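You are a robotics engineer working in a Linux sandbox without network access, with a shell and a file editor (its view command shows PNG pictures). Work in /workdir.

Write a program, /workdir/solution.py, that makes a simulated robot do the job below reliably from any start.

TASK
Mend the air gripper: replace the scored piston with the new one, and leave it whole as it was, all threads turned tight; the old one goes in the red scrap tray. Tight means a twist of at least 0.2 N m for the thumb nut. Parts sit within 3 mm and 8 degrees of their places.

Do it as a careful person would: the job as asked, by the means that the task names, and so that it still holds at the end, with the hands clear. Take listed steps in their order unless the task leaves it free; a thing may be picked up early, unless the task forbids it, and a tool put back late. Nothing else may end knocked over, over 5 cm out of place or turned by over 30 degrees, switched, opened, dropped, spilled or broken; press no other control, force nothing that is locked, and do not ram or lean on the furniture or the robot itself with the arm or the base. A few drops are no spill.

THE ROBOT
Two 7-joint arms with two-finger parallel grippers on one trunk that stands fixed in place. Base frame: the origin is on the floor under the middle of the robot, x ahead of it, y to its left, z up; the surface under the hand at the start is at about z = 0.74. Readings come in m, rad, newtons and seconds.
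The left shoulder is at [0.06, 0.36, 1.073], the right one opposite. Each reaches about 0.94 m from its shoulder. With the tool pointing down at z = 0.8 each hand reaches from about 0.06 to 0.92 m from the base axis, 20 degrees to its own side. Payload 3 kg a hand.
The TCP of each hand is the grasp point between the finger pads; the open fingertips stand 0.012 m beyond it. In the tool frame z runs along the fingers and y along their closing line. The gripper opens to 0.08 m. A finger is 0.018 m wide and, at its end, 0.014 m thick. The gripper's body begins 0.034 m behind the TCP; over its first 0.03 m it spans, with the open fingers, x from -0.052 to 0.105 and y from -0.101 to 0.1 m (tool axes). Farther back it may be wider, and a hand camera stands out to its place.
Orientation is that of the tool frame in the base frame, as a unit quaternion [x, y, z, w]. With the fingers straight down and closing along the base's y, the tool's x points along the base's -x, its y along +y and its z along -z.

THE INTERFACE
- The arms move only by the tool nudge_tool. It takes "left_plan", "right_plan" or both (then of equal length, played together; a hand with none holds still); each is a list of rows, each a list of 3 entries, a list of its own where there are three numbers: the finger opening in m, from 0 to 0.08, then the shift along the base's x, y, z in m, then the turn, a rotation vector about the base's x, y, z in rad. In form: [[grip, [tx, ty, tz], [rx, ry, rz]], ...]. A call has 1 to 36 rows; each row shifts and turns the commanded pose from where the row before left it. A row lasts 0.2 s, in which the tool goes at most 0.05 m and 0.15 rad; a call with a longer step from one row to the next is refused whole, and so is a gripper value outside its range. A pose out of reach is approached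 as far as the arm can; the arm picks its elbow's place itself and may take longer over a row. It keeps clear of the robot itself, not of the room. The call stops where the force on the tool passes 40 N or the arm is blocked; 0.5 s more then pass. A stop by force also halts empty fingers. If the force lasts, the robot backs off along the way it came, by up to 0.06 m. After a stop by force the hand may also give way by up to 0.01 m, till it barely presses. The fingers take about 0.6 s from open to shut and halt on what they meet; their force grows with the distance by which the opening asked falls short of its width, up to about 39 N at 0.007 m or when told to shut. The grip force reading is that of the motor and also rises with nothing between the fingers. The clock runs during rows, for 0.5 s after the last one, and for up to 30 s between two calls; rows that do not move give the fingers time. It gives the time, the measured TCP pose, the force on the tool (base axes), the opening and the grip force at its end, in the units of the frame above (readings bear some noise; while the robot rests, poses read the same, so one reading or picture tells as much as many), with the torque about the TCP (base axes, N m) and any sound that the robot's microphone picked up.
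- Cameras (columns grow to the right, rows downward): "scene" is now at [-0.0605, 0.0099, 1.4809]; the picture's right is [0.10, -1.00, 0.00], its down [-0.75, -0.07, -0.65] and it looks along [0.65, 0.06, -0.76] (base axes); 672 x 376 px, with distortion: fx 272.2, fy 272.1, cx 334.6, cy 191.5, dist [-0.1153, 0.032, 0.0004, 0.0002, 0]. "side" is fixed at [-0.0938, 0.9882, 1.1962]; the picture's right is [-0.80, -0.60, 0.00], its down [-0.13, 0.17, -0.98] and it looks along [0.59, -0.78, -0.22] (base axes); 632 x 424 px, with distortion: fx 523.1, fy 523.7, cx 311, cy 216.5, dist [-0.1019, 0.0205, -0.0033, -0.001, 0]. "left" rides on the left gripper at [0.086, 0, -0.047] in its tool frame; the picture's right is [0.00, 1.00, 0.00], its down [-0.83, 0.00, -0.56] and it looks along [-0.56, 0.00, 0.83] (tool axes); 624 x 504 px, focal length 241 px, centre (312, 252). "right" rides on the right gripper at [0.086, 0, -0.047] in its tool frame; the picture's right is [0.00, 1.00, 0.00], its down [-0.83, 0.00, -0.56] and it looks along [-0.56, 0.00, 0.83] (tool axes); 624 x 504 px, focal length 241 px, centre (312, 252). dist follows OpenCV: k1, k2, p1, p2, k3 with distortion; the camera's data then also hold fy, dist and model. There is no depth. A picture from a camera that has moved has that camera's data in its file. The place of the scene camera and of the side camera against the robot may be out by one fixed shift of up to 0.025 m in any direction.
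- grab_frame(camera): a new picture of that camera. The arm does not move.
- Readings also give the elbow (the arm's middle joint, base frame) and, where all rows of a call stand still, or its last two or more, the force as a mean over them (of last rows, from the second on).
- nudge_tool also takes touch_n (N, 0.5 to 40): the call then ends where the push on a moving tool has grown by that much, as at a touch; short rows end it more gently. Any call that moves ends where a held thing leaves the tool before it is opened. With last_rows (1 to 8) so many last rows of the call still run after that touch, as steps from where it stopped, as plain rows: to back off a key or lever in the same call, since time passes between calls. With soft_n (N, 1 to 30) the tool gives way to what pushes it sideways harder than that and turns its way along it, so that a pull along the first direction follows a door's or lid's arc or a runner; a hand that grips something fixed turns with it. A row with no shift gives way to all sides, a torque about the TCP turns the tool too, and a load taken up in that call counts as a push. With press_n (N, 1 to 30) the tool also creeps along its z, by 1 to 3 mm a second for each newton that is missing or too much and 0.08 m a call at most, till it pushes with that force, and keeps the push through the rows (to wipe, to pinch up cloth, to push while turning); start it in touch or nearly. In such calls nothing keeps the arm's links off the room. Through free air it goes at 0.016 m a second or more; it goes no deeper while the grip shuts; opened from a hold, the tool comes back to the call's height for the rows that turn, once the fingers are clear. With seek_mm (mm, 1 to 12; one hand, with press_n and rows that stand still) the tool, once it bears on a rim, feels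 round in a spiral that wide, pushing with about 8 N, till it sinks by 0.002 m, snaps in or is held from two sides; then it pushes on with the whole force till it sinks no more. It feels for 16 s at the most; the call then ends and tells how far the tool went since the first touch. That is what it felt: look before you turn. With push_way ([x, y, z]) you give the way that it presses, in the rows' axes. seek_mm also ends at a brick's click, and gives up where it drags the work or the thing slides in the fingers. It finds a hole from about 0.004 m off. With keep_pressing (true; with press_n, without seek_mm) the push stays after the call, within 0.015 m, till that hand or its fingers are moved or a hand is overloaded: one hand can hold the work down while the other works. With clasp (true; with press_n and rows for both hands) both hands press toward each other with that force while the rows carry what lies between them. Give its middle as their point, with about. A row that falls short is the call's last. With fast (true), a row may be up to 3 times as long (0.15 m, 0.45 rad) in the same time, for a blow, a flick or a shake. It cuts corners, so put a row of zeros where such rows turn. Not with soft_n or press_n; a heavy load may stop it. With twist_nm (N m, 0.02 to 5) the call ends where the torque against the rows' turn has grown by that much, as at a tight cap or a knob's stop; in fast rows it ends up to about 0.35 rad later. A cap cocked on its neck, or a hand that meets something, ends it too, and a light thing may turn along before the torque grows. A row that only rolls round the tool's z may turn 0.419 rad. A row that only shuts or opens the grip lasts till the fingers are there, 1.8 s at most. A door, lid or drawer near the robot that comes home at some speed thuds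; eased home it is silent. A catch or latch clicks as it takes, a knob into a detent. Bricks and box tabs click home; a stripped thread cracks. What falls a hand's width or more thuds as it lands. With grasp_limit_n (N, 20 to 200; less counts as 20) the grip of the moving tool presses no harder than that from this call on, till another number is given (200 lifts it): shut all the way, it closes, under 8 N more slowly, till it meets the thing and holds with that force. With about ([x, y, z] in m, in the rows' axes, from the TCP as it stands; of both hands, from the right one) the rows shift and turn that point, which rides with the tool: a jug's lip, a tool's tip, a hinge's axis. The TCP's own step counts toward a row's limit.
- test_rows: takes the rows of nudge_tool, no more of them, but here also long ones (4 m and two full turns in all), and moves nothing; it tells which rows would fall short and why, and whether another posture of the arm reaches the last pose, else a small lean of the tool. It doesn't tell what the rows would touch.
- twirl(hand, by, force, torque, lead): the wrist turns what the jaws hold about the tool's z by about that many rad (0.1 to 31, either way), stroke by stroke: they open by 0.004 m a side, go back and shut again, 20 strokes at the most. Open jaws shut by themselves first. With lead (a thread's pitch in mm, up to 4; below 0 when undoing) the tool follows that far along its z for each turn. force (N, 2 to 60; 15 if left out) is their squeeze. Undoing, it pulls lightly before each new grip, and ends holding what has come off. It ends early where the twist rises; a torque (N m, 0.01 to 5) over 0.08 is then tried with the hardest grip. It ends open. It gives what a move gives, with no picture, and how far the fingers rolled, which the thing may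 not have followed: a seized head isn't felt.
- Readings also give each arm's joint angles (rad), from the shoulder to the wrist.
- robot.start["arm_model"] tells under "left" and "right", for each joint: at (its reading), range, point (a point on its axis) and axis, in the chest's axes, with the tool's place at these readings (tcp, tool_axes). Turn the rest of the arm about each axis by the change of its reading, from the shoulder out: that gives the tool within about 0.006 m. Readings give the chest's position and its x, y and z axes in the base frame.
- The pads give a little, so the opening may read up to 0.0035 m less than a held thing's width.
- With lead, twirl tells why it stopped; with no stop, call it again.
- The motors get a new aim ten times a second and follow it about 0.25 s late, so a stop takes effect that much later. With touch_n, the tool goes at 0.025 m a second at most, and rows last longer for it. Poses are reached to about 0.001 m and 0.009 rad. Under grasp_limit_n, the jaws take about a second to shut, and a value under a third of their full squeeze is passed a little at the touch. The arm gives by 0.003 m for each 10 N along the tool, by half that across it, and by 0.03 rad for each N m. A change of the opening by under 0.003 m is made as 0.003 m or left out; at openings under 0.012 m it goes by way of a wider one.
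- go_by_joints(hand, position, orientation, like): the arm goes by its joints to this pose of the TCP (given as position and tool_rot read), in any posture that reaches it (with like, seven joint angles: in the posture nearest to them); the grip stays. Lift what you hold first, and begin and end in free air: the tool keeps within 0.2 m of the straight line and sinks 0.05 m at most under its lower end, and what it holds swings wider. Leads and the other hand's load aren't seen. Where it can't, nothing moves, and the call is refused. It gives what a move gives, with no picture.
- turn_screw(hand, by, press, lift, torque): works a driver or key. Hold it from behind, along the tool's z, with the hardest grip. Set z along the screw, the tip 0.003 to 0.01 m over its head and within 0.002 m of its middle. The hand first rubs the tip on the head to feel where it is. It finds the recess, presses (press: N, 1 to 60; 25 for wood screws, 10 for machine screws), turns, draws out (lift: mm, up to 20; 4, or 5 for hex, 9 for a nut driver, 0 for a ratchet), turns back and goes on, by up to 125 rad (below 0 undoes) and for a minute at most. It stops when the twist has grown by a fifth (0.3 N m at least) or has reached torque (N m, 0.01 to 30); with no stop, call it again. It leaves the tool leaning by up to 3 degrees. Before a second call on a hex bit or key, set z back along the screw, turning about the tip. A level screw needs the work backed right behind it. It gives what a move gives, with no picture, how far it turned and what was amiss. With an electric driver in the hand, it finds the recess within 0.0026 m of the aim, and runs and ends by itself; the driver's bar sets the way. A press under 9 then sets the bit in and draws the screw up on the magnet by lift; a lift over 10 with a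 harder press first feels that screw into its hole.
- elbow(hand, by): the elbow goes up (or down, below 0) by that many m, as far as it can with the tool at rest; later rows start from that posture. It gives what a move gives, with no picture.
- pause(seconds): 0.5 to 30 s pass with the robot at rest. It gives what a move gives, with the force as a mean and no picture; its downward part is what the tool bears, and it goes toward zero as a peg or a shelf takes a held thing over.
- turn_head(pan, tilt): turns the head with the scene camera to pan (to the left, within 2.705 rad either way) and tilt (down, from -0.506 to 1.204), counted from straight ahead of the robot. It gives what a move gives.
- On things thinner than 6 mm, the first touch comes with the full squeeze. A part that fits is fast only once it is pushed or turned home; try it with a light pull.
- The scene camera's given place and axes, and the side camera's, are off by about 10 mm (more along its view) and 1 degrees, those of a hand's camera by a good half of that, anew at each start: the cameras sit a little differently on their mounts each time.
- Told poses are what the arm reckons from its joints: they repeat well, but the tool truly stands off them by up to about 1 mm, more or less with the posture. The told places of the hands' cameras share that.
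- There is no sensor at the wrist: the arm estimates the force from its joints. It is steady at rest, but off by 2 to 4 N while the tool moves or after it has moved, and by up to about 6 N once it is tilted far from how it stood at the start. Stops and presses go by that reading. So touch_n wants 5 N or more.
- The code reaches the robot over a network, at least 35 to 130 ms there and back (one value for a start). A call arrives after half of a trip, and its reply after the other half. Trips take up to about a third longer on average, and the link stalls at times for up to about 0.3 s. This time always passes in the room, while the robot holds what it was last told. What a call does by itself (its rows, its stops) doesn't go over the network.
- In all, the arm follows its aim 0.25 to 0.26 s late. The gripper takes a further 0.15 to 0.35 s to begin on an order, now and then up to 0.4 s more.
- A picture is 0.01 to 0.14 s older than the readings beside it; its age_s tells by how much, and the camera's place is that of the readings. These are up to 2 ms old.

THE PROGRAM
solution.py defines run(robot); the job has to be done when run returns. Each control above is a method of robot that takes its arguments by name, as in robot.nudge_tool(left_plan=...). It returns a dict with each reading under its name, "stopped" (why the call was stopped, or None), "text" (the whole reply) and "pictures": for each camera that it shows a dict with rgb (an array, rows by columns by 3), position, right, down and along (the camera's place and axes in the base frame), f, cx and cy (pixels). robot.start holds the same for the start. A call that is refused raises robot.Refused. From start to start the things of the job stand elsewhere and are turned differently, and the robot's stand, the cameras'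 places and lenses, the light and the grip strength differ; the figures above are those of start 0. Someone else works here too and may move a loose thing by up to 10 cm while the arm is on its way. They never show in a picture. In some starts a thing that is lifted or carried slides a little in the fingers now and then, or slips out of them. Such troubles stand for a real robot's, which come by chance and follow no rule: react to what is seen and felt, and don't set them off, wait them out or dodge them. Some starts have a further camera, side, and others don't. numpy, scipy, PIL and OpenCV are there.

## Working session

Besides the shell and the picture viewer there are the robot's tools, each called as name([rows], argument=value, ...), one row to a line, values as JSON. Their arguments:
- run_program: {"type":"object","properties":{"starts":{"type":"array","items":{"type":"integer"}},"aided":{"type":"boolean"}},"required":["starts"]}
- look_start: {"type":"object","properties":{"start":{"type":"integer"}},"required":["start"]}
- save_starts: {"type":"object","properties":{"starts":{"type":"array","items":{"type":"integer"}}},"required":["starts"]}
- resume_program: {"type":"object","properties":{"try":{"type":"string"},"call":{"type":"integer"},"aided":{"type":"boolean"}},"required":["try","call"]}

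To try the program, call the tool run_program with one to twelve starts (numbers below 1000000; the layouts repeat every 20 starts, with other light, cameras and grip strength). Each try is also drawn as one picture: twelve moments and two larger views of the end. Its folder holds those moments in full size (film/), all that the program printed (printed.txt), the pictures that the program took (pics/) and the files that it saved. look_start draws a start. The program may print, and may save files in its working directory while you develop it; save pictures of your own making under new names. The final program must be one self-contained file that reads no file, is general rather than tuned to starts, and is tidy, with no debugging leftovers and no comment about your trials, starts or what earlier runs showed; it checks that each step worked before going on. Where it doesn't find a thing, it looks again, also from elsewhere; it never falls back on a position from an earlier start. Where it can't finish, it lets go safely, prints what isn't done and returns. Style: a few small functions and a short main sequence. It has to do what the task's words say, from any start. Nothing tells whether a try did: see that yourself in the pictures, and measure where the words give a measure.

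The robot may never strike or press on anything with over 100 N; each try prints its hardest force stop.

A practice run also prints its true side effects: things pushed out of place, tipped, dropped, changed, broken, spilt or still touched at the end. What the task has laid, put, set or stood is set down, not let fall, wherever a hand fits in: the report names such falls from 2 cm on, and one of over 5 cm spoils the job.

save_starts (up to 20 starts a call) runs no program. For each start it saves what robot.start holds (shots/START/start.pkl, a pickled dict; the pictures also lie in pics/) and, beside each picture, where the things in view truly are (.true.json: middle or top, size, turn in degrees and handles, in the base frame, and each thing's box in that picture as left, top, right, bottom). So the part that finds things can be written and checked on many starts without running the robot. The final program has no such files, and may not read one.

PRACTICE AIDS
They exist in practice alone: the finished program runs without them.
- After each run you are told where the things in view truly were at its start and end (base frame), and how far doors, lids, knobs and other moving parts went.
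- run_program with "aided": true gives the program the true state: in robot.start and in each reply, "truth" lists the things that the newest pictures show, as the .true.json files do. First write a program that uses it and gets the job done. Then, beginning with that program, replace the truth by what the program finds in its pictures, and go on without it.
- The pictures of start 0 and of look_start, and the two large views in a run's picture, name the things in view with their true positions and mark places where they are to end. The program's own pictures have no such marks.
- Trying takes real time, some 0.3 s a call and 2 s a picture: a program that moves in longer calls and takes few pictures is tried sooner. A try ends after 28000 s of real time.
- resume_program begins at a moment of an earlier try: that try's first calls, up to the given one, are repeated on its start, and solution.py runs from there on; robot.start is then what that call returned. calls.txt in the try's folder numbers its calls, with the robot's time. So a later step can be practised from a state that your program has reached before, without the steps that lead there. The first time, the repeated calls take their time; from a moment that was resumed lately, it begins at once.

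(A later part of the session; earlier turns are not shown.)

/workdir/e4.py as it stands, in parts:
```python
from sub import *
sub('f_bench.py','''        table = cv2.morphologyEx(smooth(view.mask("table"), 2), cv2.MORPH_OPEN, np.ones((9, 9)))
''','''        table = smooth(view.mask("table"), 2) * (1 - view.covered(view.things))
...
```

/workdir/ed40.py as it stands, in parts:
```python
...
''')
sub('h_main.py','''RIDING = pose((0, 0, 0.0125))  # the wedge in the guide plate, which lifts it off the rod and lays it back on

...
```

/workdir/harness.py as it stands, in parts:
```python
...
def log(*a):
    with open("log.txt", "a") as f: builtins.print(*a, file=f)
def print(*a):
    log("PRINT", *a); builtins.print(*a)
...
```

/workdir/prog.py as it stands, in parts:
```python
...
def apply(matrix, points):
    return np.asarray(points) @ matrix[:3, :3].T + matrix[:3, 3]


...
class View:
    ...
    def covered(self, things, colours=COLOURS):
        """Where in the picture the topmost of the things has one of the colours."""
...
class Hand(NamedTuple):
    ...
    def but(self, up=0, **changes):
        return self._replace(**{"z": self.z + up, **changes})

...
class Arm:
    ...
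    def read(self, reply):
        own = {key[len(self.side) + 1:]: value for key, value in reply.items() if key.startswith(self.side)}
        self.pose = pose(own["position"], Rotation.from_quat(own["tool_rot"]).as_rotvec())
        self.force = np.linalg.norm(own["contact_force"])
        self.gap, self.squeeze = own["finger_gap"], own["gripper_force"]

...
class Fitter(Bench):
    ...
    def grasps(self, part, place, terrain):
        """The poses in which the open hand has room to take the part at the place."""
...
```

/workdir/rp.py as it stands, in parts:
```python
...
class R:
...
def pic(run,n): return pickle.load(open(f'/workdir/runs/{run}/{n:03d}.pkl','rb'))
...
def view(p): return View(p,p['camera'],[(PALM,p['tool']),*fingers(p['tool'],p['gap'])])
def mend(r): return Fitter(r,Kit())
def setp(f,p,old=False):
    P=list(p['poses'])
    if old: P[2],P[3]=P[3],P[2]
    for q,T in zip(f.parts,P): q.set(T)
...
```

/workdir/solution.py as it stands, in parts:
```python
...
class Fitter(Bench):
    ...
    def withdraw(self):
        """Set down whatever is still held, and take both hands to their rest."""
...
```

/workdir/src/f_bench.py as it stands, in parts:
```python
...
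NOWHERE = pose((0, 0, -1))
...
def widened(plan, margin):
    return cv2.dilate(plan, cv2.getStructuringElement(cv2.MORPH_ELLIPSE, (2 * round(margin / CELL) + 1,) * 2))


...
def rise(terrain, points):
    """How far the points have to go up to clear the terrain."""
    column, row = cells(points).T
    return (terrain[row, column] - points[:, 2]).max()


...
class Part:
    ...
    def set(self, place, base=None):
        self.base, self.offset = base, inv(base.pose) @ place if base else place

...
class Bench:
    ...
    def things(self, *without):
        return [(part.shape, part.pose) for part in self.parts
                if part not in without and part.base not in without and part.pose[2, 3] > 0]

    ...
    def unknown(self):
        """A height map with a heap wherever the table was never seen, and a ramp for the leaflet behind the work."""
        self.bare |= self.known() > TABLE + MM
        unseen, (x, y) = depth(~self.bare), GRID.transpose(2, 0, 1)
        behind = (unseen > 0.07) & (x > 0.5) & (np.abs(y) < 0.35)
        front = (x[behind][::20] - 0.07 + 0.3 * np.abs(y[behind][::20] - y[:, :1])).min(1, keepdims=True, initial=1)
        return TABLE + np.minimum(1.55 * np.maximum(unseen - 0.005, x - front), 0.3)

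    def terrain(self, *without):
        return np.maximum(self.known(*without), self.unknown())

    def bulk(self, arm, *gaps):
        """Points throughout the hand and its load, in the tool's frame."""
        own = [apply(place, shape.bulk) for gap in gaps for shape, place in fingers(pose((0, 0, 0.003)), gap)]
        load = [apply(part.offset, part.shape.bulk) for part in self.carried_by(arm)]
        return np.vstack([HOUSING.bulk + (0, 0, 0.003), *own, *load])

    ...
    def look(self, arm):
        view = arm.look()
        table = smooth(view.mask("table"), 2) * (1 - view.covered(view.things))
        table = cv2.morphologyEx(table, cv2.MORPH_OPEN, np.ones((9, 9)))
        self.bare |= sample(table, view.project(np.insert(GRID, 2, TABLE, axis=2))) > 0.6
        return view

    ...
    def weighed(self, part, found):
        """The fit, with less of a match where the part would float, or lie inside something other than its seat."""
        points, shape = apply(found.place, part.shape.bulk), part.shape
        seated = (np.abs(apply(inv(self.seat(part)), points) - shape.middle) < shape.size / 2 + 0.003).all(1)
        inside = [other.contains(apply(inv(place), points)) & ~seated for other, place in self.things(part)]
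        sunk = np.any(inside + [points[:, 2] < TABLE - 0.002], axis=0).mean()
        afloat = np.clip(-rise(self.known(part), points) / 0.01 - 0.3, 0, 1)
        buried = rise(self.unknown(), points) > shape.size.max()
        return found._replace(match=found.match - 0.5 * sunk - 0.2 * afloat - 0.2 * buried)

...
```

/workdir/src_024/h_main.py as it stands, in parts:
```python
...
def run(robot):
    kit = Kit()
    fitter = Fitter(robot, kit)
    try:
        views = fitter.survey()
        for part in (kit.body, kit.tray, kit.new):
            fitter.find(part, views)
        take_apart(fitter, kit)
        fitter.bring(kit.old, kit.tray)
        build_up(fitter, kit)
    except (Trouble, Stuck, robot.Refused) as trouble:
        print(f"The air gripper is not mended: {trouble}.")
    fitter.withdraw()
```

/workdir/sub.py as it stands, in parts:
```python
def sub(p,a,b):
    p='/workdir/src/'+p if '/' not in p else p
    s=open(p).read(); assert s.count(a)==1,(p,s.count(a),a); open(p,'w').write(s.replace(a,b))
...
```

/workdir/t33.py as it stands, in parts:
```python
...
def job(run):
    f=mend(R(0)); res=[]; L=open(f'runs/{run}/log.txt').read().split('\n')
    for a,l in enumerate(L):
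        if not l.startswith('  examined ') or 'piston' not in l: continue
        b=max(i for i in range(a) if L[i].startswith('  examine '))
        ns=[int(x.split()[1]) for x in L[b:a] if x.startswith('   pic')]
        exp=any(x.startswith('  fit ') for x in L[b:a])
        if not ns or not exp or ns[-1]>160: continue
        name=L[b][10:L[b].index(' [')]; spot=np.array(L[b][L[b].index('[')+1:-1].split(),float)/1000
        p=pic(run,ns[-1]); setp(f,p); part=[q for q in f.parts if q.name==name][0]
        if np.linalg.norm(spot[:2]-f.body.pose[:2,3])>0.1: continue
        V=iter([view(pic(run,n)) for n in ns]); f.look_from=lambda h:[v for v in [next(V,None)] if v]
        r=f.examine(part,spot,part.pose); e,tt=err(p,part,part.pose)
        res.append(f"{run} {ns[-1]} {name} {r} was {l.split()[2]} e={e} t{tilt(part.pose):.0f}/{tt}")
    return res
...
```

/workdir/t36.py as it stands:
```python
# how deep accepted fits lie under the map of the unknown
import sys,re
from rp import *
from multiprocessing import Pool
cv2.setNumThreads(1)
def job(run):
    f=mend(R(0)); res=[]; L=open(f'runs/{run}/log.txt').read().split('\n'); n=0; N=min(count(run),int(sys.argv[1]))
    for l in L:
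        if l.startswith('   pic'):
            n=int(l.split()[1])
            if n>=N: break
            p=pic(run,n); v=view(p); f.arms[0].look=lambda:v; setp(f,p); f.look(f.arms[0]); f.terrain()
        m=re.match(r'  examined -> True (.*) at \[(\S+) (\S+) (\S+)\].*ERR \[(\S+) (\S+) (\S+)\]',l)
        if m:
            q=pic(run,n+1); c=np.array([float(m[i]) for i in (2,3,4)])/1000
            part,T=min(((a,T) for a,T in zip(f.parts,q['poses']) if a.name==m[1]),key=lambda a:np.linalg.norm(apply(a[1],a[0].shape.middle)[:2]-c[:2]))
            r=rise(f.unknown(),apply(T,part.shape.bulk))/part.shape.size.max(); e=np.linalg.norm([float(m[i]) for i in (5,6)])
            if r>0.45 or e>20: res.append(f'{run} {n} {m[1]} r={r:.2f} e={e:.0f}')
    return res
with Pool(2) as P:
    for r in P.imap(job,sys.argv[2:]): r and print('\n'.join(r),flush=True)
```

View /workdir/v/a.png

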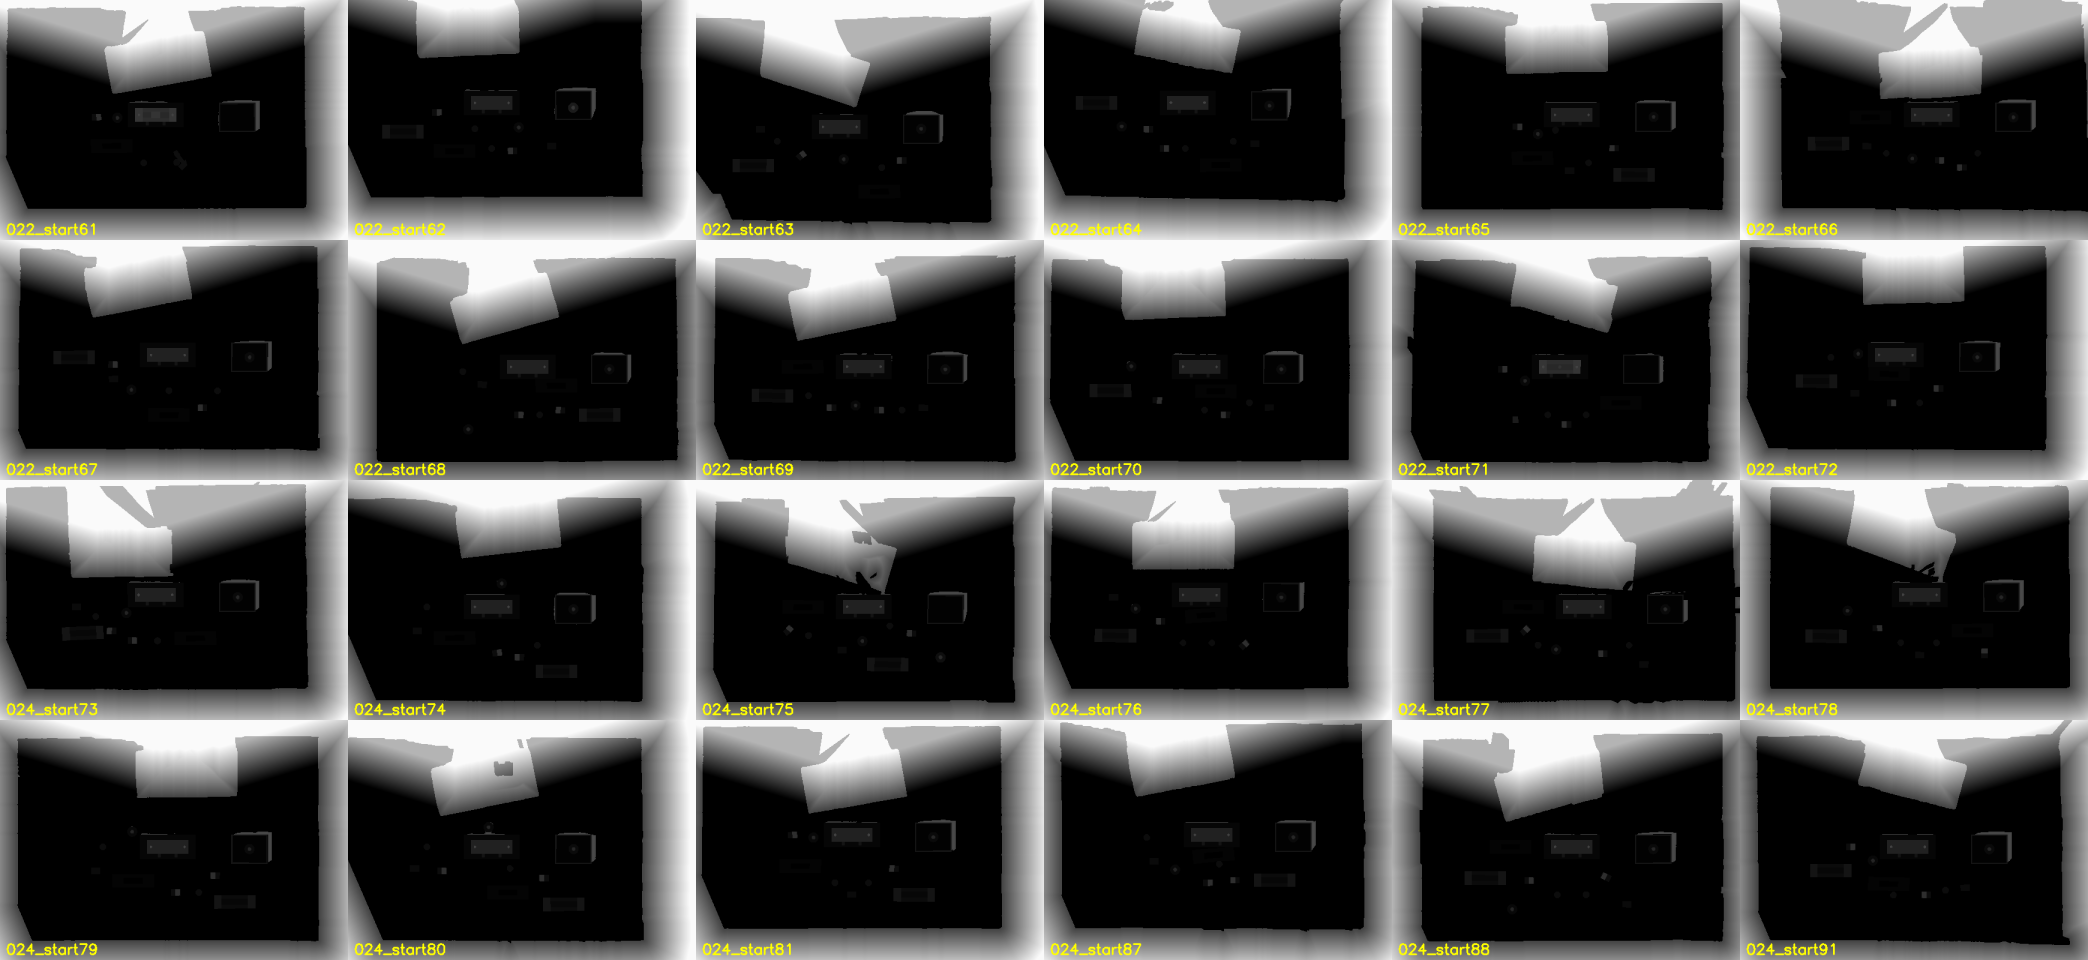

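```bash
cd /workdir; cat > e5.py <<'E'
from sub import *
sub('f_bench.py','(1 - view.covered(view.things))','(1 - view.covered(view.things + self.things()))')
E
python3 e5.py; python3 build.py harness.py; sed -i 's/p=pic(run,ns\[-1\]); setp(f,p); part=/f.bare[:]=True; p=pic(run,ns[-1]); setp(f,p); part=/' t33.py; timeout 560 python3 t33.py 024_start74 022_start68 022_start62 024_start73
```

```text
1027 lines; longest 119
024_start74 53 scored piston True was True e=[ 0.12 -0.22 -0.44] t0/0
024_start74 57 scored piston True was True e=[-0.14 -0.05  0.03] t0/0
024_start74 72 new piston True was True e=[-1.54  0.49  1.04] t25/27
024_start74 74 new piston True was False e=[-1.27  1.3   3.04] t17/17
024_start74 82 new piston False was False e=[-0.83 -2.11 23.41] t13/17
022_start68 47 scored piston True was True e=[ 0.29 -0.04 -1.47] t0/0
022_start68 51 scored piston True was False e=[ -3.63 -11.65  13.16] t17/56
022_start68 80 scored piston True was False e=[ -5.62 -18.16  14.04] t18/56
022_start68 107 scored piston True was True e=[ -3.45 -23.05   6.98] t11/56
022_start68 109 scored piston True was True e=[-4.38 -8.86  1.87] t34/56
022_start68 158 new piston True was False e=[ 0.67 -0.5  -1.16] t0/0
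022_start62 61 scored piston True was True e=[-0.63 -0.16 -0.19] t0/0
022_start62 74 new piston True was True e=[-0.5  -0.48  0.  ] t0/0
022_start62 81 new piston True was True e=[ 0.02 -0.58 -0.46] t0/0
024_start73 55 scored piston True was True e=[0.26 1.02 0.6 ] t0/0
024_start73 65 new piston True was True e=[0.64 0.93 0.93] t0/0
```

```bash
cd /workdir; timeout 570 python3 t39.py 024_start75 024_start78 024_start80 024_start77 024_start74 024_start73; timeout 300 python3 mock2.py; tail -2 /tmp/mk/log.txt
```

```text
024_start75 first: 20 11 11 new at [0.43 0.06] upright 20 all 162
024_start78 first: 20 11 11 new at [0.55 0.3 ] upright 20 all 168
024_start80 first: 3 11 11 new at [0.65 0.16] upright 12 all 83
024_start77 first: 20 11 11 new at [0.39 0.07] upright 20 all 168
024_start74 first: 3 11 11 new at [0.67 0.11] upright 12 all 95
024_start73 first: 8 11 11 new at [0.54 0.22] upright 13 all 54
  UNWOUND right [350.0 -600.0 1100.0] [0.20 -0.06 0.09 2.00 0.01 1.20 0.29] t=288.0 None
END 288.0 calls 589 wall 9 cpu 11
```

View /workdir/v/a.png

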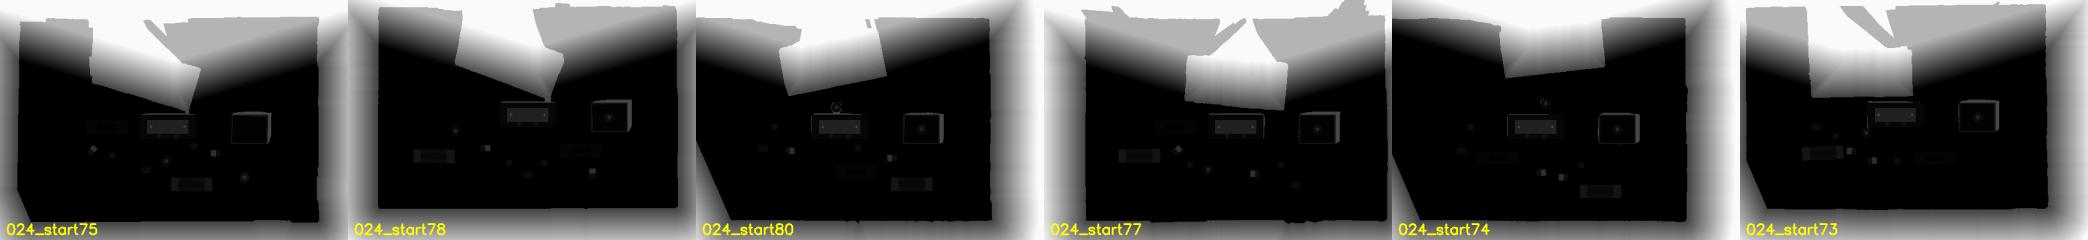

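```bash
cd /workdir; cat > t40.py <<'E'
import sys,re
from rp import *
from multiprocessing import Pool
cv2.setNumThreads(1)
def job(run):
    f=mend(R(0)); L=open(f'runs/{run}/log.txt').read().split('\n'); n=0; out=run
    for l in L:
        if l.startswith('BRING'): break
        if l.startswith('   pic'):
            n=int(l.split()[1]); p=pic(run,n); v=view(p); f.arms[0].look=lambda:v; setp(f,p); f.look(f.arms[0]); f.terrain()
    setp(f,pic(run,n+1)); a=f.arms[0]
    for q in f.parts[:2:-1]:
        G=[h for h in f.grasps(q,q.pose,f.terrain()) if h.lean==0 and abs(h.yaw+90)<10]
        if not G: out+=f' {q.name}: NONE'
        else:
            h=G[0]; t=widened(f.terrain(),0.01)+0.02
            out+=f' {q.name[:5]}: +{(h.z-apply(q.pose,q.grip)[2])*1000:.1f}/{rise(t,apply(h.pose,f.bulk(a,h.grip)))*1000:.0f}'
            if q in f.nuts: out+=' sw%.0f'%(1000*max(rise(f.unknown(),apply(h.but(yaw=h.yaw+d).pose,f.bulk(a,h.grip))) for d in (-48,-24,0,24,48)))
        q.set(NOWHERE)
    return out
with Pool(2) as P: print('\n'.join(P.map(job,sys.argv[1:],1)))
E
timeout 570 python3 t40.py $(cd runs; ls -d 024_* 022_* )
```

```text
022_start61 thumb: +0.0/34 sw-112 thumb: +0.0/34 sw-112 cover: +0.0/32 jaw: +0.0/59 jaw: +0.0/59 wedge: +0.0/31 guide: +0.0/37 score: +0.0/48
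022_start62 thumb: +0.0/34 sw-112 thumb: +0.0/34 sw-112 cover: +0.0/32 jaw: +0.0/59 jaw: +0.0/59 wedge: +0.0/31 guide: +0.0/37 score: +0.0/36
022_start63 thumb: +0.0/34 sw-112 thumb: +0.0/34 sw-112 cover: +0.0/32 jaw: +0.0/59 jaw: +0.0/59 wedge: +0.0/31 guide: +0.0/37 score: +0.0/48
022_start64 thumb: +0.0/34 sw-112 thumb: +0.0/34 sw-112 cover: +0.0/32 jaw: +0.0/59 jaw: +0.0/59 wedge: +0.0/31 guide: +0.0/37 score: +0.0/48
022_start65 thumb: +0.0/34 sw-112 thumb: +0.0/34 sw-112 cover: +0.0/32 jaw: +0.0/59 jaw: +0.0/59 wedge: +0.0/31 guide: +0.0/37 score: +0.0/36
022_start66 thumb: +0.0/34 sw-75 thumb: +0.0/34 sw-71 cover: +0.0/32 jaw: +0.0/59 jaw: +0.0/59 wedge: +0.0/31 guide: +0.0/37 score: +0.0/36
022_start67 thumb: +0.0/34 sw-112 thumb: +0.0/34 sw-112 cover: +0.0/32 jaw: +0.0/59 jaw: +0.0/59 wedge: +0.0/31 guide: +0.0/37 score: +0.0/48
022_start68 thumb: +0.0/34 sw-112 thumb: +0.0/34 sw-112 cover: +0.0/32 jaw: +0.0/59 jaw: +0.0/59 wedge: +0.0/31 guide: +0.0/37 score: +0.0/48
022_start69 thumb: +0.0/34 sw-112 thumb: +0.0/34 sw-112 cover: +0.0/32 jaw: +0.0/59 jaw: +0.0/59 wedge: +0.0/31 guide: +0.0/37 score: +0.0/36
022_start70 thumb: +0.0/34 sw-112 thumb: +0.0/34 sw-112 cover: +0.0/32 jaw: +0.0/59 jaw: +0.0/59 wedge: +0.0/31 guide: +0.0/37 score: +0.0/36
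022_start71 thumb: +0.0/34 sw-112 thumb: +0.0/34 sw-112 cover: +0.0/32 jaw: +0.0/59 jaw: +0.0/59 wedge: +0.0/31 guide: +0.0/37 score: +0.0/48
022_start72 thumb: +0.0/34 sw-112 thumb: +0.0/34 sw-112 cover: +0.0/32 jaw: +0.0/59 jaw: +0.0/59 wedge: +0.0/31 guide: +0.0/37 score: +0.0/48
024_start73 thumb: +0.0/34 sw-105 thumb: +0.0/34 sw-75 cover: +0.0/32 jaw: +0.0/59 jaw: +0.0/59 wedge: +0.0/31 guide: +0.0/37 score: +0.0/48
024_start74 thumb: +0.0/34 sw-112 thumb: +0.0/34 sw-112 cover: +0.0/32 jaw: +0.0/59 jaw: +0.0/59 wedge: +0.0/31 guide: +0.0/37 score: +0.0/36
024_start75 thumb: +0.0/34 sw-79 thumb: +0.0/34 sw-112 cover: +0.0/32 jaw: +0.0/59 jaw: +0.0/59 wedge: +0.0/31 guide: +0.0/37 score: +0.0/36
024_start76 thumb: +0.0/34 sw-112 thumb: +0.0/34 sw-112 cover: +0.0/32 jaw: +0.0/59 jaw: +0.0/59 wedge: +0.0/31 guide: +0.0/37 score: +0.0/48
024_start77 thumb: +0.0/34 sw-102 thumb: +0.0/34 sw-112 cover: +0.0/32 jaw: +0.0/59 jaw: +0.0/59 wedge: +0.0/31 guide: +0.0/37 score: +0.0/48
024_start78 thumb: +0.0/34 sw-106 thumb: +0.0/34 sw-112 cover: +0.0/32 jaw: +0.0/59 jaw: +0.0/59 wedge: +0.0/31 guide: +0.0/37 score: +0.0/36
024_start79 thumb: +0.0/34 sw-112 thumb: +0.0/34 sw-112 cover: +0.0/32 jaw: +0.0/59 jaw: +0.0/59 wedge: +0.0/31 guide: +0.0/37 score: +0.0/48
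024_start80 thumb: +0.0/34 sw-112 thumb: +0.0/34 sw-112 cover: +0.0/32 jaw: +0.0/59 jaw: +0.0/59 wedge: +0.0/31 guide: +0.0/37 score: +0.0/36
024_start81 thumb: +0.0/34 sw-112 thumb: +0.0/34 sw-112 cover: +0.0/32 jaw: +0.0/59 jaw: +0.0/59 wedge: +0.0/31 guide: +0.0/37 score: +0.0/36
024_start87 thumb: +0.0/34 sw-112 thumb: +0.0/34 sw-112 cover: +0.0/32 jaw: +0.0/59 jaw: +0.0/59 wedge: +0.0/31 guide: +0.0/37 score: +0.0/48
024_start88 thumb: +0.0/34 sw-112 thumb: +0.0/34 sw-112 cover: +0.0/32 jaw: +0.0/59 jaw: +0.0/59 wedge: +0.0/31 guide: +0.0/37 score: +0.0/36
024_start91 thumb: +0.0/34 sw-112 thumb: +0.0/34 sw-112 cover: +0.0/32 jaw: +0.0/59 jaw: +0.0/59 wedge: +0.0/31 guide: +0.0/37 score: +0.0/36
```

```bash
cd /workdir; cat > e6.py <<'E'
from sub import *
sub('f_bench.py','buried = rise(self.unknown(), points) > shape.size.max()','buried = part.width and rise(self.unknown(), points) > shape.size.max()')
E
python3 e6.py; python3 build.py harness.py; sed -i 's/r>0.45/r>0.3/' t36.py; timeout 400 python3 t36.py 14 $(cd runs; ls -d 024_* 022_* 020_*) | grep -v 'air gripper\|tray'; timeout 100 python3 mock2.py; tail -2 /tmp/mk/log.txt
```

```text
1027 lines; longest 119
020_start60 9 new piston r=0.37 e=1
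024_start80 9 new piston r=0.43 e=1
  UNWOUND right [350.0 -600.0 1100.0] [0.20 -0.06 0.09 2.00 0.01 1.20 0.29] t=288.0 None
END 288.0 calls 589 wall 9 cpu 10
```

```bash
cd /workdir; F='^    \. \|^   pic\|unwind\|UNWOUND\|^  examine \|^  fit'; grep -v "$F" runs/024_start91/log.txt | awk '/BRING cover plate -> None/{p=1} /BRING jaw/{p=0} p' | cut -c1-170 | head -70
```

```text
BRING cover plate -> None t=470.5 c253 wall=772
  examined -> True cover plate at [570 49 835] h0 t0 ERR [0.2 -0.8 1.2] true y-90.0 t0
INJECT at row 6 of 16 across
PRINT Trying again: the left hand was stopped on its way, or has lost its load.
  anyhow 0.97 cover plate at [551 207 791] h176 t147 ERR [-0.2 -0.6 1.9] true y-93.0 t32
  examined -> True cover plate at [551 207 791] h176 t147 ERR [-0.2 -0.6 1.9] true y-93.0 t32
  examined -> True cover plate at [550 208 791] h176 t147 ERR [-0.6 -0.1 1.5] true y-93.0 t32
  STOCK cover plate: ['new piston']
  examined -> True new piston at [513 195 770] h-0 t0 ERR [1.0 -0.2 0.0] true y-114.0 t0
PRINT Trying again: the fingers have not closed on the cover plate.
  examined -> True cover plate at [551 208 790] h176 t147 ERR [-0.2 -0.2 1.3] true y-93.0 t32
  STOCK cover plate: ['new piston']
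  examined -> True new piston at [513 195 770] h0 t0 ERR [0.7 -0.2 0.0] true y-114.0 t0
PRINT Trying again: the fingers have not closed on the cover plate.
  examined -> True cover plate at [551 208 790] h176 t147 ERR [-0.2 -0.1 1.4] true y-93.0 t32
  STOCK cover plate: ['new piston']
  examined -> True new piston at [513 195 770] h0 t0 ERR [0.8 0.1 0.0] true y-114.0 t0
PRINT Trying again: the fingers have not closed on the cover plate.
  examined -> True cover plate at [551 207 790] h176 t147 ERR [-0.3 -0.5 1.2] true y-93.0 t32
  STOCK cover plate: ['new piston']
  examined -> True new piston at [513 195 770] h0 t0 ERR [0.7 -0.1 0.0] true y-114.0 t0
INJECT at row 25 of 26 across
PRINT Trying again: the left hand was stopped on its way, or has lost its load.
  anyhow 0.81 cover plate at [408 129 752] h177 t16 ERR [-1.2 -1.1 -1.8] true y87.0 t23
  examined -> True cover plate at [408 129 752] h177 t16 ERR [-1.2 -1.1 -1.8] true y87.0 t23
  examined -> True cover plate at [408 130 752] h177 t16 ERR [-1.0 -0.4 -1.8] true y87.0 t23
  STOCK cover plate: ['thumb nut', 'new piston']
  examined -> True thumb nut at [369 109 750] h-0 t0 ERR [0.5 0.1 0.5] true y-98.0 t0
  examined -> True new piston at [513 195 770] h0 t0 ERR [0.7 -0.5 0.0] true y-114.0 t0
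PRINT Trying again: the fingers have not closed on the cover plate.
  anyhow 1.03 cover plate at [416 129 745] h-1 t0 ERR [0.8 -0.9 0.8] true y89.0 t0
  examined -> True cover plate at [416 129 744] h-1 t0 ERR [0.8 -0.9 0.0] true y89.0 t0
BRING cover plate -> None t=1478.2 c910 wall=1920
  examined -> True cover plate at [440 101 744] h0 t0 ERR [-0.2 -0.3 0.0] true y90.0 t180
```

```bash
cd /workdir; cat > e7.py <<'E'
from sub import *
sub('h_main.py','''    fitter.withdraw()
''','''    finally:
        fitter.withdraw()
''')
E
python3 e7.py; python3 build.py harness.py; timeout 100 python3 mock2.py; tail -2 /tmp/mk/log.txt; python3 build.py; python3 -m pyflakes solution.py 2>&1 | head; grep -c 'harness\|DEV\|open(' solution.py; rm -rf src_025; cp -r src src_025; tail -20 solution.py
```

```text
1028 lines; longest 119
  UNWOUND right [350.0 -600.0 1100.0] [0.20 -0.06 0.09 2.00 0.01 1.20 0.29] t=288.0 None
END 288.0 calls 589 wall 7 cpu 9
1028 lines; longest 119
python3.13: No module named pyflakes
0
    fitter.bring(kit.jaws[0], kit.body, beneath=kit.jaws[1:])
    fitter.bring(kit.cover, kit.body, beneath=kit.jaws)
    fitter.bring(kit.nuts[1], kit.body)
    fitter.bring(kit.nuts[0], kit.body, beneath=kit.nuts[1:])


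def run(robot):
    kit = Kit()
    fitter = Fitter(robot, kit)
    try:
        views = fitter.survey()
        for part in (kit.body, kit.tray, kit.new):
            fitter.find(part, views)
        take_apart(fitter, kit)
        fitter.bring(kit.old, kit.tray)
        build_up(fitter, kit)
    except (Trouble, Stuck, robot.Refused) as trouble:
        print(f"The air gripper is not mended: {trouble}.")
    finally:
        fitter.withdraw()
```

run_program(starts=[100,101,102,103,104,105,106,107,108,109,110,111])

```text
start 100: the program ran to its end; ended at 1412 s after 770 calls; force stops 0; side effects: none; picture: runs/025_start100/film.png
truly, at the start (base frame, m): new piston middle [0.652, 0.164, 0.77], turned 118.0 degrees; guide plate middle [0.57, 0.15, 0.813], turned -90.0 degrees; brass wedge middle [0.57, 0.15, 0.82], turned -90.0 degrees; gripper jaw middle [0.57, 0.119, 0.847], turned -90.0 degrees; gripper jaw middle [0.57, 0.181, 0.847], turned 90.0 degrees; cover plate middle [0.57, 0.15, 0.834], turned -90.0 degrees; thumb nut middle [0.57, 0.22, 0.848], turned -90.0 degrees; thumb nut middle [0.57, 0.08, 0.848], turned -90.0 degrees; scrap top [0.56, -0.19, 0.744], turned -90.0 degrees; red scrap tray middle [0.56, -0.19, 0.757], turned -90.0 degrees; leaflet middle [0.83, 0.179, 0.873], turned -78.0 degrees
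truly, at the end (base frame, m): new piston middle [0.57, 0.15, 0.794], turned 119.0 degrees; guide plate middle [0.57, 0.15, 0.813], turned -90.0 degrees; brass wedge middle [0.57, 0.15, 0.82], turned -90.0 degrees; gripper jaw middle [0.57, 0.119, 0.847], turned -90.0 degrees; gripper jaw middle [0.57, 0.18, 0.847], turned 90.0 degrees; cover plate middle [0.569, 0.149, 0.834], turned -90.0 degrees; thumb nut middle [0.57, 0.22, 0.848], turned -114.0 degrees; thumb nut middle [0.57, 0.08, 0.848], turned -111.0 degrees; scored piston middle [0.561, -0.189, 0.774], turned -89.0 degrees; scrap top [0.56, -0.19, 0.744], turned -90.0 degrees
Trying again: the left hand was stopped on its way, or has lost its load.

start 101: the program ran to its end; ended at 1434 s after 783 calls; force stops 0; side effects: none; picture: runs/025_start101/film.png
truly, at the start (base frame, m): new piston middle [0.608, 0.26, 0.77], turned -168.0 degrees; guide plate middle [0.62, 0.1, 0.813], turned -90.0 degrees; brass wedge middle [0.62, 0.1, 0.82], turned -90.0 degrees; gripper jaw middle [0.62, 0.069, 0.847], turned -90.0 degrees; gripper jaw middle [0.62, 0.13, 0.847], turned 90.0 degrees; cover plate middle [0.62, 0.1, 0.834], turned -90.0 degrees; thumb nut middle [0.62, 0.17, 0.848], turned -90.0 degrees; thumb nut middle [0.62, 0.03, 0.848], turned -90.0 degrees; scrap top [0.61, -0.24, 0.744], turned -90.0 degrees; red scrap tray middle [0.61, -0.24, 0.757], turned -90.0 degrees
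truly, at the end (base frame, m): new piston middle [0.62, 0.1, 0.794], turned -168.0 degrees; guide plate middle [0.62, 0.101, 0.813], turned -90.0 degrees; brass wedge middle [0.62, 0.1, 0.82], turned -90.0 degrees; gripper jaw middle [0.62, 0.069, 0.847], turned -90.0 degrees; gripper jaw middle [0.62, 0.13, 0.847], turned 90.0 degrees; cover plate middle [0.62, 0.1, 0.834], turned -90.0 degrees; thumb nut middle [0.62, 0.17, 0.848], turned -116.0 degrees; thumb nut middle [0.62, 0.03, 0.848], turned -150.0 degrees; scored piston middle [0.609, -0.239, 0.774], turned -91.0 degrees; scrap top [0.61, -0.24, 0.744], turned -90.0 degrees
Trying again: the left hand was stopped on its way, or has lost its load.
Trying again: the cover plate has slipped out.

start 102: the program ran to its end; ended at 1539 s after 853 calls; force stops 1, the hardest at 40 N; side effects: none; picture: runs/025_start102/film.png
truly, at the start (base frame, m): new piston middle [0.527, 0.127, 0.77], turned -173.0 degrees; guide plate middle [0.67, 0.15, 0.813], turned -90.0 degrees; brass wedge middle [0.67, 0.15, 0.82], turned -90.0 degrees; gripper jaw middle [0.67, 0.119, 0.847], turned -90.0 degrees; gripper jaw middle [0.67, 0.18, 0.847], turned 90.0 degrees; cover plate middle [0.67, 0.15, 0.834], turned -90.0 degrees; thumb nut middle [0.67, 0.22, 0.848], turned -90.0 degrees; thumb nut middle [0.67, 0.08, 0.848], turned -90.0 degrees; scrap top [0.66, -0.19, 0.744], turned -90.0 degrees; red scrap tray middle [0.66, -0.19, 0.757], turned -90.0 degrees
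truly, at the end (base frame, m): new piston middle [0.67, 0.15, 0.794], turned -174.0 degrees; guide plate middle [0.67, 0.149, 0.813], turned -90.0 degrees; brass wedge middle [0.67, 0.15, 0.82], turned -90.0 degrees; gripper jaw middle [0.671, 0.119, 0.847], turned -90.0 degrees; gripper jaw middle [0.67, 0.181, 0.847], turned 90.0 degrees; cover plate middle [0.67, 0.15, 0.834], turned -90.0 degrees; thumb nut middle [0.67, 0.22, 0.848], turned -114.0 degrees; thumb nut middle [0.67, 0.08, 0.848], turned -117.0 degrees; scored piston middle [0.66, -0.19, 0.774], turned -91.0 degrees; scrap top [0.66, -0.19, 0.744], turned -90.0 degrees
Trying again: the left hand was stopped on its way, or has lost its load.

start 103: the program ran to its end; ended at 1410 s after 762 calls; force stops 0; side effects: none; picture: runs/025_start103/film.png
truly, at the start (base frame, m): new piston middle [0.436, 0.134, 0.77], turned 161.0 degrees; guide plate middle [0.57, 0.15, 0.813], turned -90.0 degrees; brass wedge middle [0.57, 0.15, 0.82], turned -90.0 degrees; gripper jaw middle [0.57, 0.119, 0.847], turned -90.0 degrees; gripper jaw middle [0.57, 0.18, 0.847], turned 90.0 degrees; cover plate middle [0.57, 0.15, 0.834], turned -90.0 degrees; thumb nut middle [0.57, 0.22, 0.848], turned -90.0 degrees; thumb nut middle [0.57, 0.08, 0.848], turned -90.0 degrees; scrap top [0.56, -0.19, 0.744], turned -90.0 degrees; red scrap tray middle [0.56, -0.19, 0.757], turned -90.0 degrees; leaflet middle [0.805, 0.254, 0.873], turned -108.0 degrees
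truly, at the end (base frame, m): new piston middle [0.57, 0.15, 0.794], turned 167.0 degrees; guide plate middle [0.57, 0.15, 0.813], turned -90.0 degrees; gripper jaw middle [0.571, 0.12, 0.847], turned -91.0 degrees; gripper jaw middle [0.57, 0.181, 0.847], turned 90.0 degrees; cover plate middle [0.571, 0.15, 0.834], turned -90.0 degrees; thumb nut middle [0.57, 0.22, 0.848], turned -114.0 degrees; thumb nut middle [0.57, 0.08, 0.848], turned -111.0 degrees; scored piston middle [0.56, -0.191, 0.774], turned -89.0 degrees; scrap top [0.56, -0.19, 0.744], turned -90.0 degrees
Trying again: the fingers have not closed on the thumb nut.

start 104: the program ran to its end; ended at 1399 s after 769 calls; force stops 0; side effects: none; picture: runs/025_start104/film.png
truly, at the start (base frame, m): new piston middle [0.571, 0.425, 0.77], turned 139.0 degrees; guide plate middle [0.67, 0.15, 0.813], turned -90.0 degrees; brass wedge middle [0.67, 0.15, 0.82], turned -90.0 degrees; gripper jaw middle [0.67, 0.119, 0.847], turned -90.0 degrees; gripper jaw middle [0.67, 0.18, 0.847], turned 90.0 degrees; cover plate middle [0.67, 0.15, 0.834], turned -90.0 degrees; thumb nut middle [0.67, 0.22, 0.848], turned -90.0 degrees; thumb nut middle [0.67, 0.08, 0.848], turned -90.0 degrees; scrap top [0.66, -0.19, 0.744], turned -90.0 degrees; red scrap tray middle [0.66, -0.19, 0.757], turned -90.0 degrees
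truly, at the end (base frame, m): new piston middle [0.67, 0.15, 0.794], turned 156.0 degrees; guide plate middle [0.67, 0.15, 0.813], turned -90.0 degrees; brass wedge middle [0.67, 0.15, 0.82], turned -90.0 degrees; gripper jaw middle [0.67, 0.119, 0.847], turned -90.0 degrees; gripper jaw middle [0.67, 0.18, 0.847], turned 90.0 degrees; cover plate middle [0.671, 0.15, 0.834], turned -90.0 degrees; thumb nut middle [0.67, 0.22, 0.848], turned -115.0 degrees; thumb nut middle [0.67, 0.08, 0.848], turned -124.0 degrees; scored piston middle [0.66, -0.191, 0.774], turned -90.0 degrees; scrap top [0.66, -0.19, 0.744], turned -90.0 degrees

start 105: the program ran to its end; ended at 1351 s after 739 calls; force stops 0; side effects: none; picture: runs/025_start105/film.png
truly, at the start (base frame, m): new piston middle [0.617, 0.152, 0.77], turned -157.0 degrees; guide plate middle [0.62, 0.0, 0.813], turned -90.0 degrees; brass wedge middle [0.62, 0.0, 0.82], turned -90.0 degrees; gripper jaw middle [0.62, -0.031, 0.847], turned -90.0 degrees; gripper jaw middle [0.62, 0.031, 0.847], turned 90.0 degrees; cover plate middle [0.62, 0.0, 0.834], turned -90.0 degrees; thumb nut middle [0.62, 0.07, 0.848], turned -90.0 degrees; thumb nut middle [0.62, -0.07, 0.848], turned -90.0 degrees; scrap top [0.61, -0.34, 0.744], turned -90.0 degrees; red scrap tray middle [0.61, -0.34, 0.757], turned -90.0 degrees; leaflet middle [0.888, 0.061, 0.873], turned -89.0 degrees
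truly, at the end (base frame, m): new piston middle [0.62, 0.0, 0.794], turned -157.0 degrees; guide plate middle [0.62, 0.0, 0.813], turned -90.0 degrees; brass wedge middle [0.62, 0.0, 0.82], turned -90.0 degrees; gripper jaw middle [0.62, -0.03, 0.847], turned -90.0 degrees; gripper jaw middle [0.62, 0.03, 0.847], turned 90.0 degrees; cover plate middle [0.62, 0.0, 0.834], turned -90.0 degrees; thumb nut middle [0.62, 0.07, 0.848], turned -114.0 degrees; thumb nut middle [0.62, -0.07, 0.848], turned -107.0 degrees; scored piston middle [0.61, -0.341, 0.774], turned -87.0 degrees; scrap top [0.61, -0.34, 0.744], turned -90.0 degrees

start 106: the program ran to its end; ended at 1776 s after 926 calls; force stops 0; side effects: none; picture: runs/025_start106/film.png
truly, at the start (base frame, m): new piston middle [0.439, 0.031, 0.77], turned -68.0 degrees; guide plate middle [0.62, -0.05, 0.813], turned -90.0 degrees; brass wedge middle [0.62, -0.05, 0.82], turned -90.0 degrees; gripper jaw middle [0.62, -0.081, 0.847], turned -90.0 degrees; gripper jaw middle [0.62, -0.02, 0.847], turned 90.0 degrees; cover plate middle [0.62, -0.05, 0.834], turned -90.0 degrees; thumb nut middle [0.62, 0.02, 0.848], turned -90.0 degrees; thumb nut middle [0.62, -0.12, 0.848], turned -90.0 degrees; scrap top [0.61, -0.39, 0.744], turned -90.0 degrees; red scrap tray middle [0.61, -0.39, 0.757], turned -90.0 degrees; leaflet middle [0.787, -0.041, 0.873], turned -87.0 degrees
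truly, at the end (base frame, m): new piston middle [0.62, -0.051, 0.794], turned -111.0 degrees; guide plate middle [0.62, -0.051, 0.813], turned -90.0 degrees; brass wedge middle [0.62, -0.05, 0.82], turned -90.0 degrees; gripper jaw middle [0.62, -0.082, 0.847], turned -90.0 degrees; gripper jaw middle [0.62, -0.02, 0.847], turned 90.0 degrees; cover plate middle [0.62, -0.051, 0.834], turned -89.0 degrees; thumb nut middle [0.62, 0.02, 0.848], turned -115.0 degrees; thumb nut middle [0.62, -0.12, 0.848], turned -115.0 degrees; scored piston middle [0.61, -0.392, 0.774], turned -132.0 degrees; scrap top [0.61, -0.39, 0.744], turned -90.0 degrees
Trying again: the left hand was stopped on its way, or has lost its load.
Trying again: the right hand was stopped on its way, or has lost its load.
Trying again: the left hand was stopped on its way, or has lost its load.
Trying again: there is no room to grasp or push the new piston.
Trying again: the left hand was stopped on its way, or has lost its load.

start 107: the program ran to its end; ended at 1444 s after 759 calls; force stops 0; side effects: none; picture: runs/025_start107/film.png
truly, at the start (base frame, m): new piston middle [0.475, 0.202, 0.77], turned -138.0 degrees; guide plate middle [0.62, 0.05, 0.813], turned -90.0 degrees; brass wedge middle [0.62, 0.05, 0.82], turned -90.0 degrees; gripper jaw middle [0.62, 0.019, 0.847], turned -90.0 degrees; gripper jaw middle [0.62, 0.08, 0.847], turned 90.0 degrees; cover plate middle [0.62, 0.05, 0.834], turned -90.0 degrees; thumb nut middle [0.62, 0.12, 0.848], turned -90.0 degrees; thumb nut middle [0.62, -0.02, 0.848], turned -90.0 degrees; scrap top [0.61, -0.29, 0.744], turned -90.0 degrees; red scrap tray middle [0.61, -0.29, 0.757], turned -90.0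 degrees; leaflet middle [0.907, 0.174, 0.873], turned -79.0 degrees
truly, at the end (base frame, m): new piston middle [0.62, 0.049, 0.794], turned -137.0 degrees; guide plate middle [0.621, 0.05, 0.813], turned -90.0 degrees; brass wedge middle [0.621, 0.049, 0.82], turned -91.0 degrees; gripper jaw middle [0.621, 0.019, 0.847], turned -90.0 degrees; gripper jaw middle [0.621, 0.08, 0.847], turned 90.0 degrees; cover plate middle [0.62, 0.05, 0.834], turned -90.0 degrees; thumb nut middle [0.62, 0.12, 0.848], turned -116.0 degrees; thumb nut middle [0.62, -0.02, 0.848], turned -117.0 degrees; scored piston middle [0.61, -0.291, 0.774], turned -90.0 degrees; scrap top [0.61, -0.29, 0.744], turned -90.0 degrees
Trying again: the left hand was stopped on its way, or has lost its load.

start 108: the program ran to its end; ended at 1392 s after 765 calls; force stops 0; side effects: none; picture: runs/025_start108/film.png
truly, at the start (base frame, m): new piston middle [0.31, 0.248, 0.77], turned 90.0 degrees; guide plate middle [0.57, 0.0, 0.813], turned -90.0 degrees; brass wedge middle [0.57, 0.0, 0.82], turned -90.0 degrees; gripper jaw middle [0.57, -0.031, 0.847], turned -90.0 degrees; gripper jaw middle [0.57, 0.031, 0.847], turned 90.0 degrees; cover plate middle [0.57, 0.0, 0.834], turned -90.0 degrees; thumb nut middle [0.57, 0.07, 0.848], turned -90.0 degrees; thumb nut middle [0.57, -0.07, 0.848], turned -90.0 degrees; scrap top [0.56, -0.34, 0.744], turned -90.0 degrees; red scrap tray middle [0.56, -0.34, 0.757], turned -90.0 degrees
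truly, at the end (base frame, m): new piston middle [0.57, 0.0, 0.794], turned 89.0 degrees; guide plate middle [0.57, 0.0, 0.813], turned -90.0 degrees; brass wedge middle [0.57, -0.001, 0.82], turned -90.0 degrees; gripper jaw middle [0.57, -0.031, 0.847], turned -90.0 degrees; gripper jaw middle [0.57, 0.031, 0.847], turned 90.0 degrees; cover plate middle [0.569, 0.0, 0.834], turned -90.0 degrees; thumb nut middle [0.57, 0.07, 0.848], turned -118.0 degrees; thumb nut middle [0.57, -0.07, 0.848], turned -116.0 degrees; scored piston middle [0.56, -0.341, 0.774], turned -89.0 degrees; scrap top [0.56, -0.34, 0.744], turned -90.0 degrees

start 109: the program ran to its end; ended at 1356 s after 737 calls; force stops 0; side effects: none; picture: runs/025_start109/film.png
truly, at the start (base frame, m): new piston middle [0.408, 0.084, 0.77], turned -4.0 degrees; guide plate middle [0.57, 0.05, 0.813], turned -90.0 degrees; brass wedge middle [0.57, 0.05, 0.82], turned -90.0 degrees; gripper jaw middle [0.57, 0.019, 0.847], turned -90.0 degrees; gripper jaw middle [0.57, 0.08, 0.847], turned 90.0 degrees; cover plate middle [0.57, 0.05, 0.834], turned -90.0 degrees; thumb nut middle [0.57, 0.12, 0.848], turned -90.0 degrees; thumb nut middle [0.57, -0.02, 0.848], turned -90.0 degrees; scrap top [0.56, -0.29, 0.744], turned -90.0 degrees; red scrap tray middle [0.56, -0.29, 0.757], turned -90.0 degrees; leaflet middle [0.811, 0.14, 0.873], turned -78.0 degrees
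truly, at the end (base frame, m): new piston middle [0.57, 0.05, 0.794], turned -4.0 degrees; guide plate middle [0.57, 0.049, 0.813], turned -90.0 degrees; brass wedge middle [0.57, 0.05, 0.82], turned -90.0 degrees; gripper jaw middle [0.57, 0.018, 0.847], turned -90.0 degrees; gripper jaw middle [0.571, 0.08, 0.847], turned 90.0 degrees; cover plate middle [0.57, 0.049, 0.834], turned -90.0 degrees; thumb nut middle [0.57, 0.12, 0.848], turned -113.0 degrees; thumb nut middle [0.57, -0.02, 0.848], turned -114.0 degrees; scored piston middle [0.559, -0.291, 0.774], turned -90.0 degrees; scrap top [0.56, -0.29, 0.744], turned -90.0 degrees

start 110: the program ran to its end; ended at 1658 s after 865 calls; force stops 1, the hardest at 40 N; side effects: none; picture: runs/025_start110/film.png
truly, at the start (base frame, m): new piston middle [0.572, 0.385, 0.77], turned -122.0 degrees; guide plate middle [0.57, 0.1, 0.813], turned -90.0 degrees; brass wedge middle [0.57, 0.1, 0.82], turned -90.0 degrees; gripper jaw middle [0.57, 0.069, 0.847], turned -90.0 degrees; gripper jaw middle [0.57, 0.131, 0.847], turned 90.0 degrees; cover plate middle [0.57, 0.1, 0.834], turned -90.0 degrees; thumb nut middle [0.57, 0.17, 0.848], turned -90.0 degrees; thumb nut middle [0.57, 0.03, 0.848], turned -90.0 degrees; scrap top [0.56, -0.24, 0.744], turned -90.0 degrees; red scrap tray middle [0.56, -0.24, 0.757], turned -90.0 degrees
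truly, at the end (base frame, m): new piston middle [0.57, 0.1, 0.794], turned -122.0 degrees; guide plate middle [0.57, 0.1, 0.813], turned -90.0 degrees; brass wedge middle [0.57, 0.099, 0.82], turned -89.0 degrees; gripper jaw middle [0.57, 0.069, 0.847], turned -90.0 degrees; gripper jaw middle [0.57, 0.131, 0.847], turned 90.0 degrees; cover plate middle [0.57, 0.1, 0.834], turned 90.0 degrees; thumb nut middle [0.57, 0.17, 0.848], turned -129.0 degrees; thumb nut middle [0.57, 0.03, 0.848], turned -117.0 degrees; scored piston middle [0.56, -0.24, 0.774], turned -90.0 degrees; scrap top [0.56, -0.24, 0.744], turned -90.0 degrees

start 111: the program ran to its end; ended at 1478 s after 795 calls; force stops 0; side effects: none; picture: runs/025_start111/film.png
truly, at the start (base frame, m): new piston middle [0.512, 0.195, 0.77], turned -114.0 degrees; guide plate middle [0.57, 0.05, 0.813], turned -90.0 degrees; brass wedge middle [0.57, 0.05, 0.82], turned -90.0 degrees; gripper jaw middle [0.57, 0.019, 0.847], turned -90.0 degrees; gripper jaw middle [0.57, 0.08, 0.847], turned 90.0 degrees; cover plate middle [0.57, 0.05, 0.834], turned -90.0 degrees; thumb nut middle [0.57, 0.12, 0.848], turned -90.0 degrees; thumb nut middle [0.57, -0.02, 0.848], turned -90.0 degrees; scrap top [0.56, -0.29, 0.744], turned -90.0 degrees; red scrap tray middle [0.56, -0.29, 0.757], turned -90.0 degrees; leaflet middle [0.86, 0.032, 0.873], turned -105.0 degrees
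truly, at the end (base frame, m): new piston middle [0.57, 0.05, 0.794], turned -113.0 degrees; guide plate middle [0.57, 0.05, 0.813], turned -90.0 degrees; brass wedge middle [0.57, 0.05, 0.82], turned -90.0 degrees; gripper jaw middle [0.57, 0.019, 0.847], turned -90.0 degrees; gripper jaw middle [0.57, 0.08, 0.847], turned 90.0 degrees; cover plate middle [0.57, 0.049, 0.834], turned -90.0 degrees; thumb nut middle [0.57, 0.12, 0.848], turned -116.0 degrees; thumb nut middle [0.57, -0.02, 0.848], turned -113.0 degrees; scored piston middle [0.56, -0.291, 0.774], turned -90.0 degrees; scrap top [0.56, -0.29, 0.744], turned -90.0 degrees
Trying again: the left hand was stopped on its way, or has lost its load.
```

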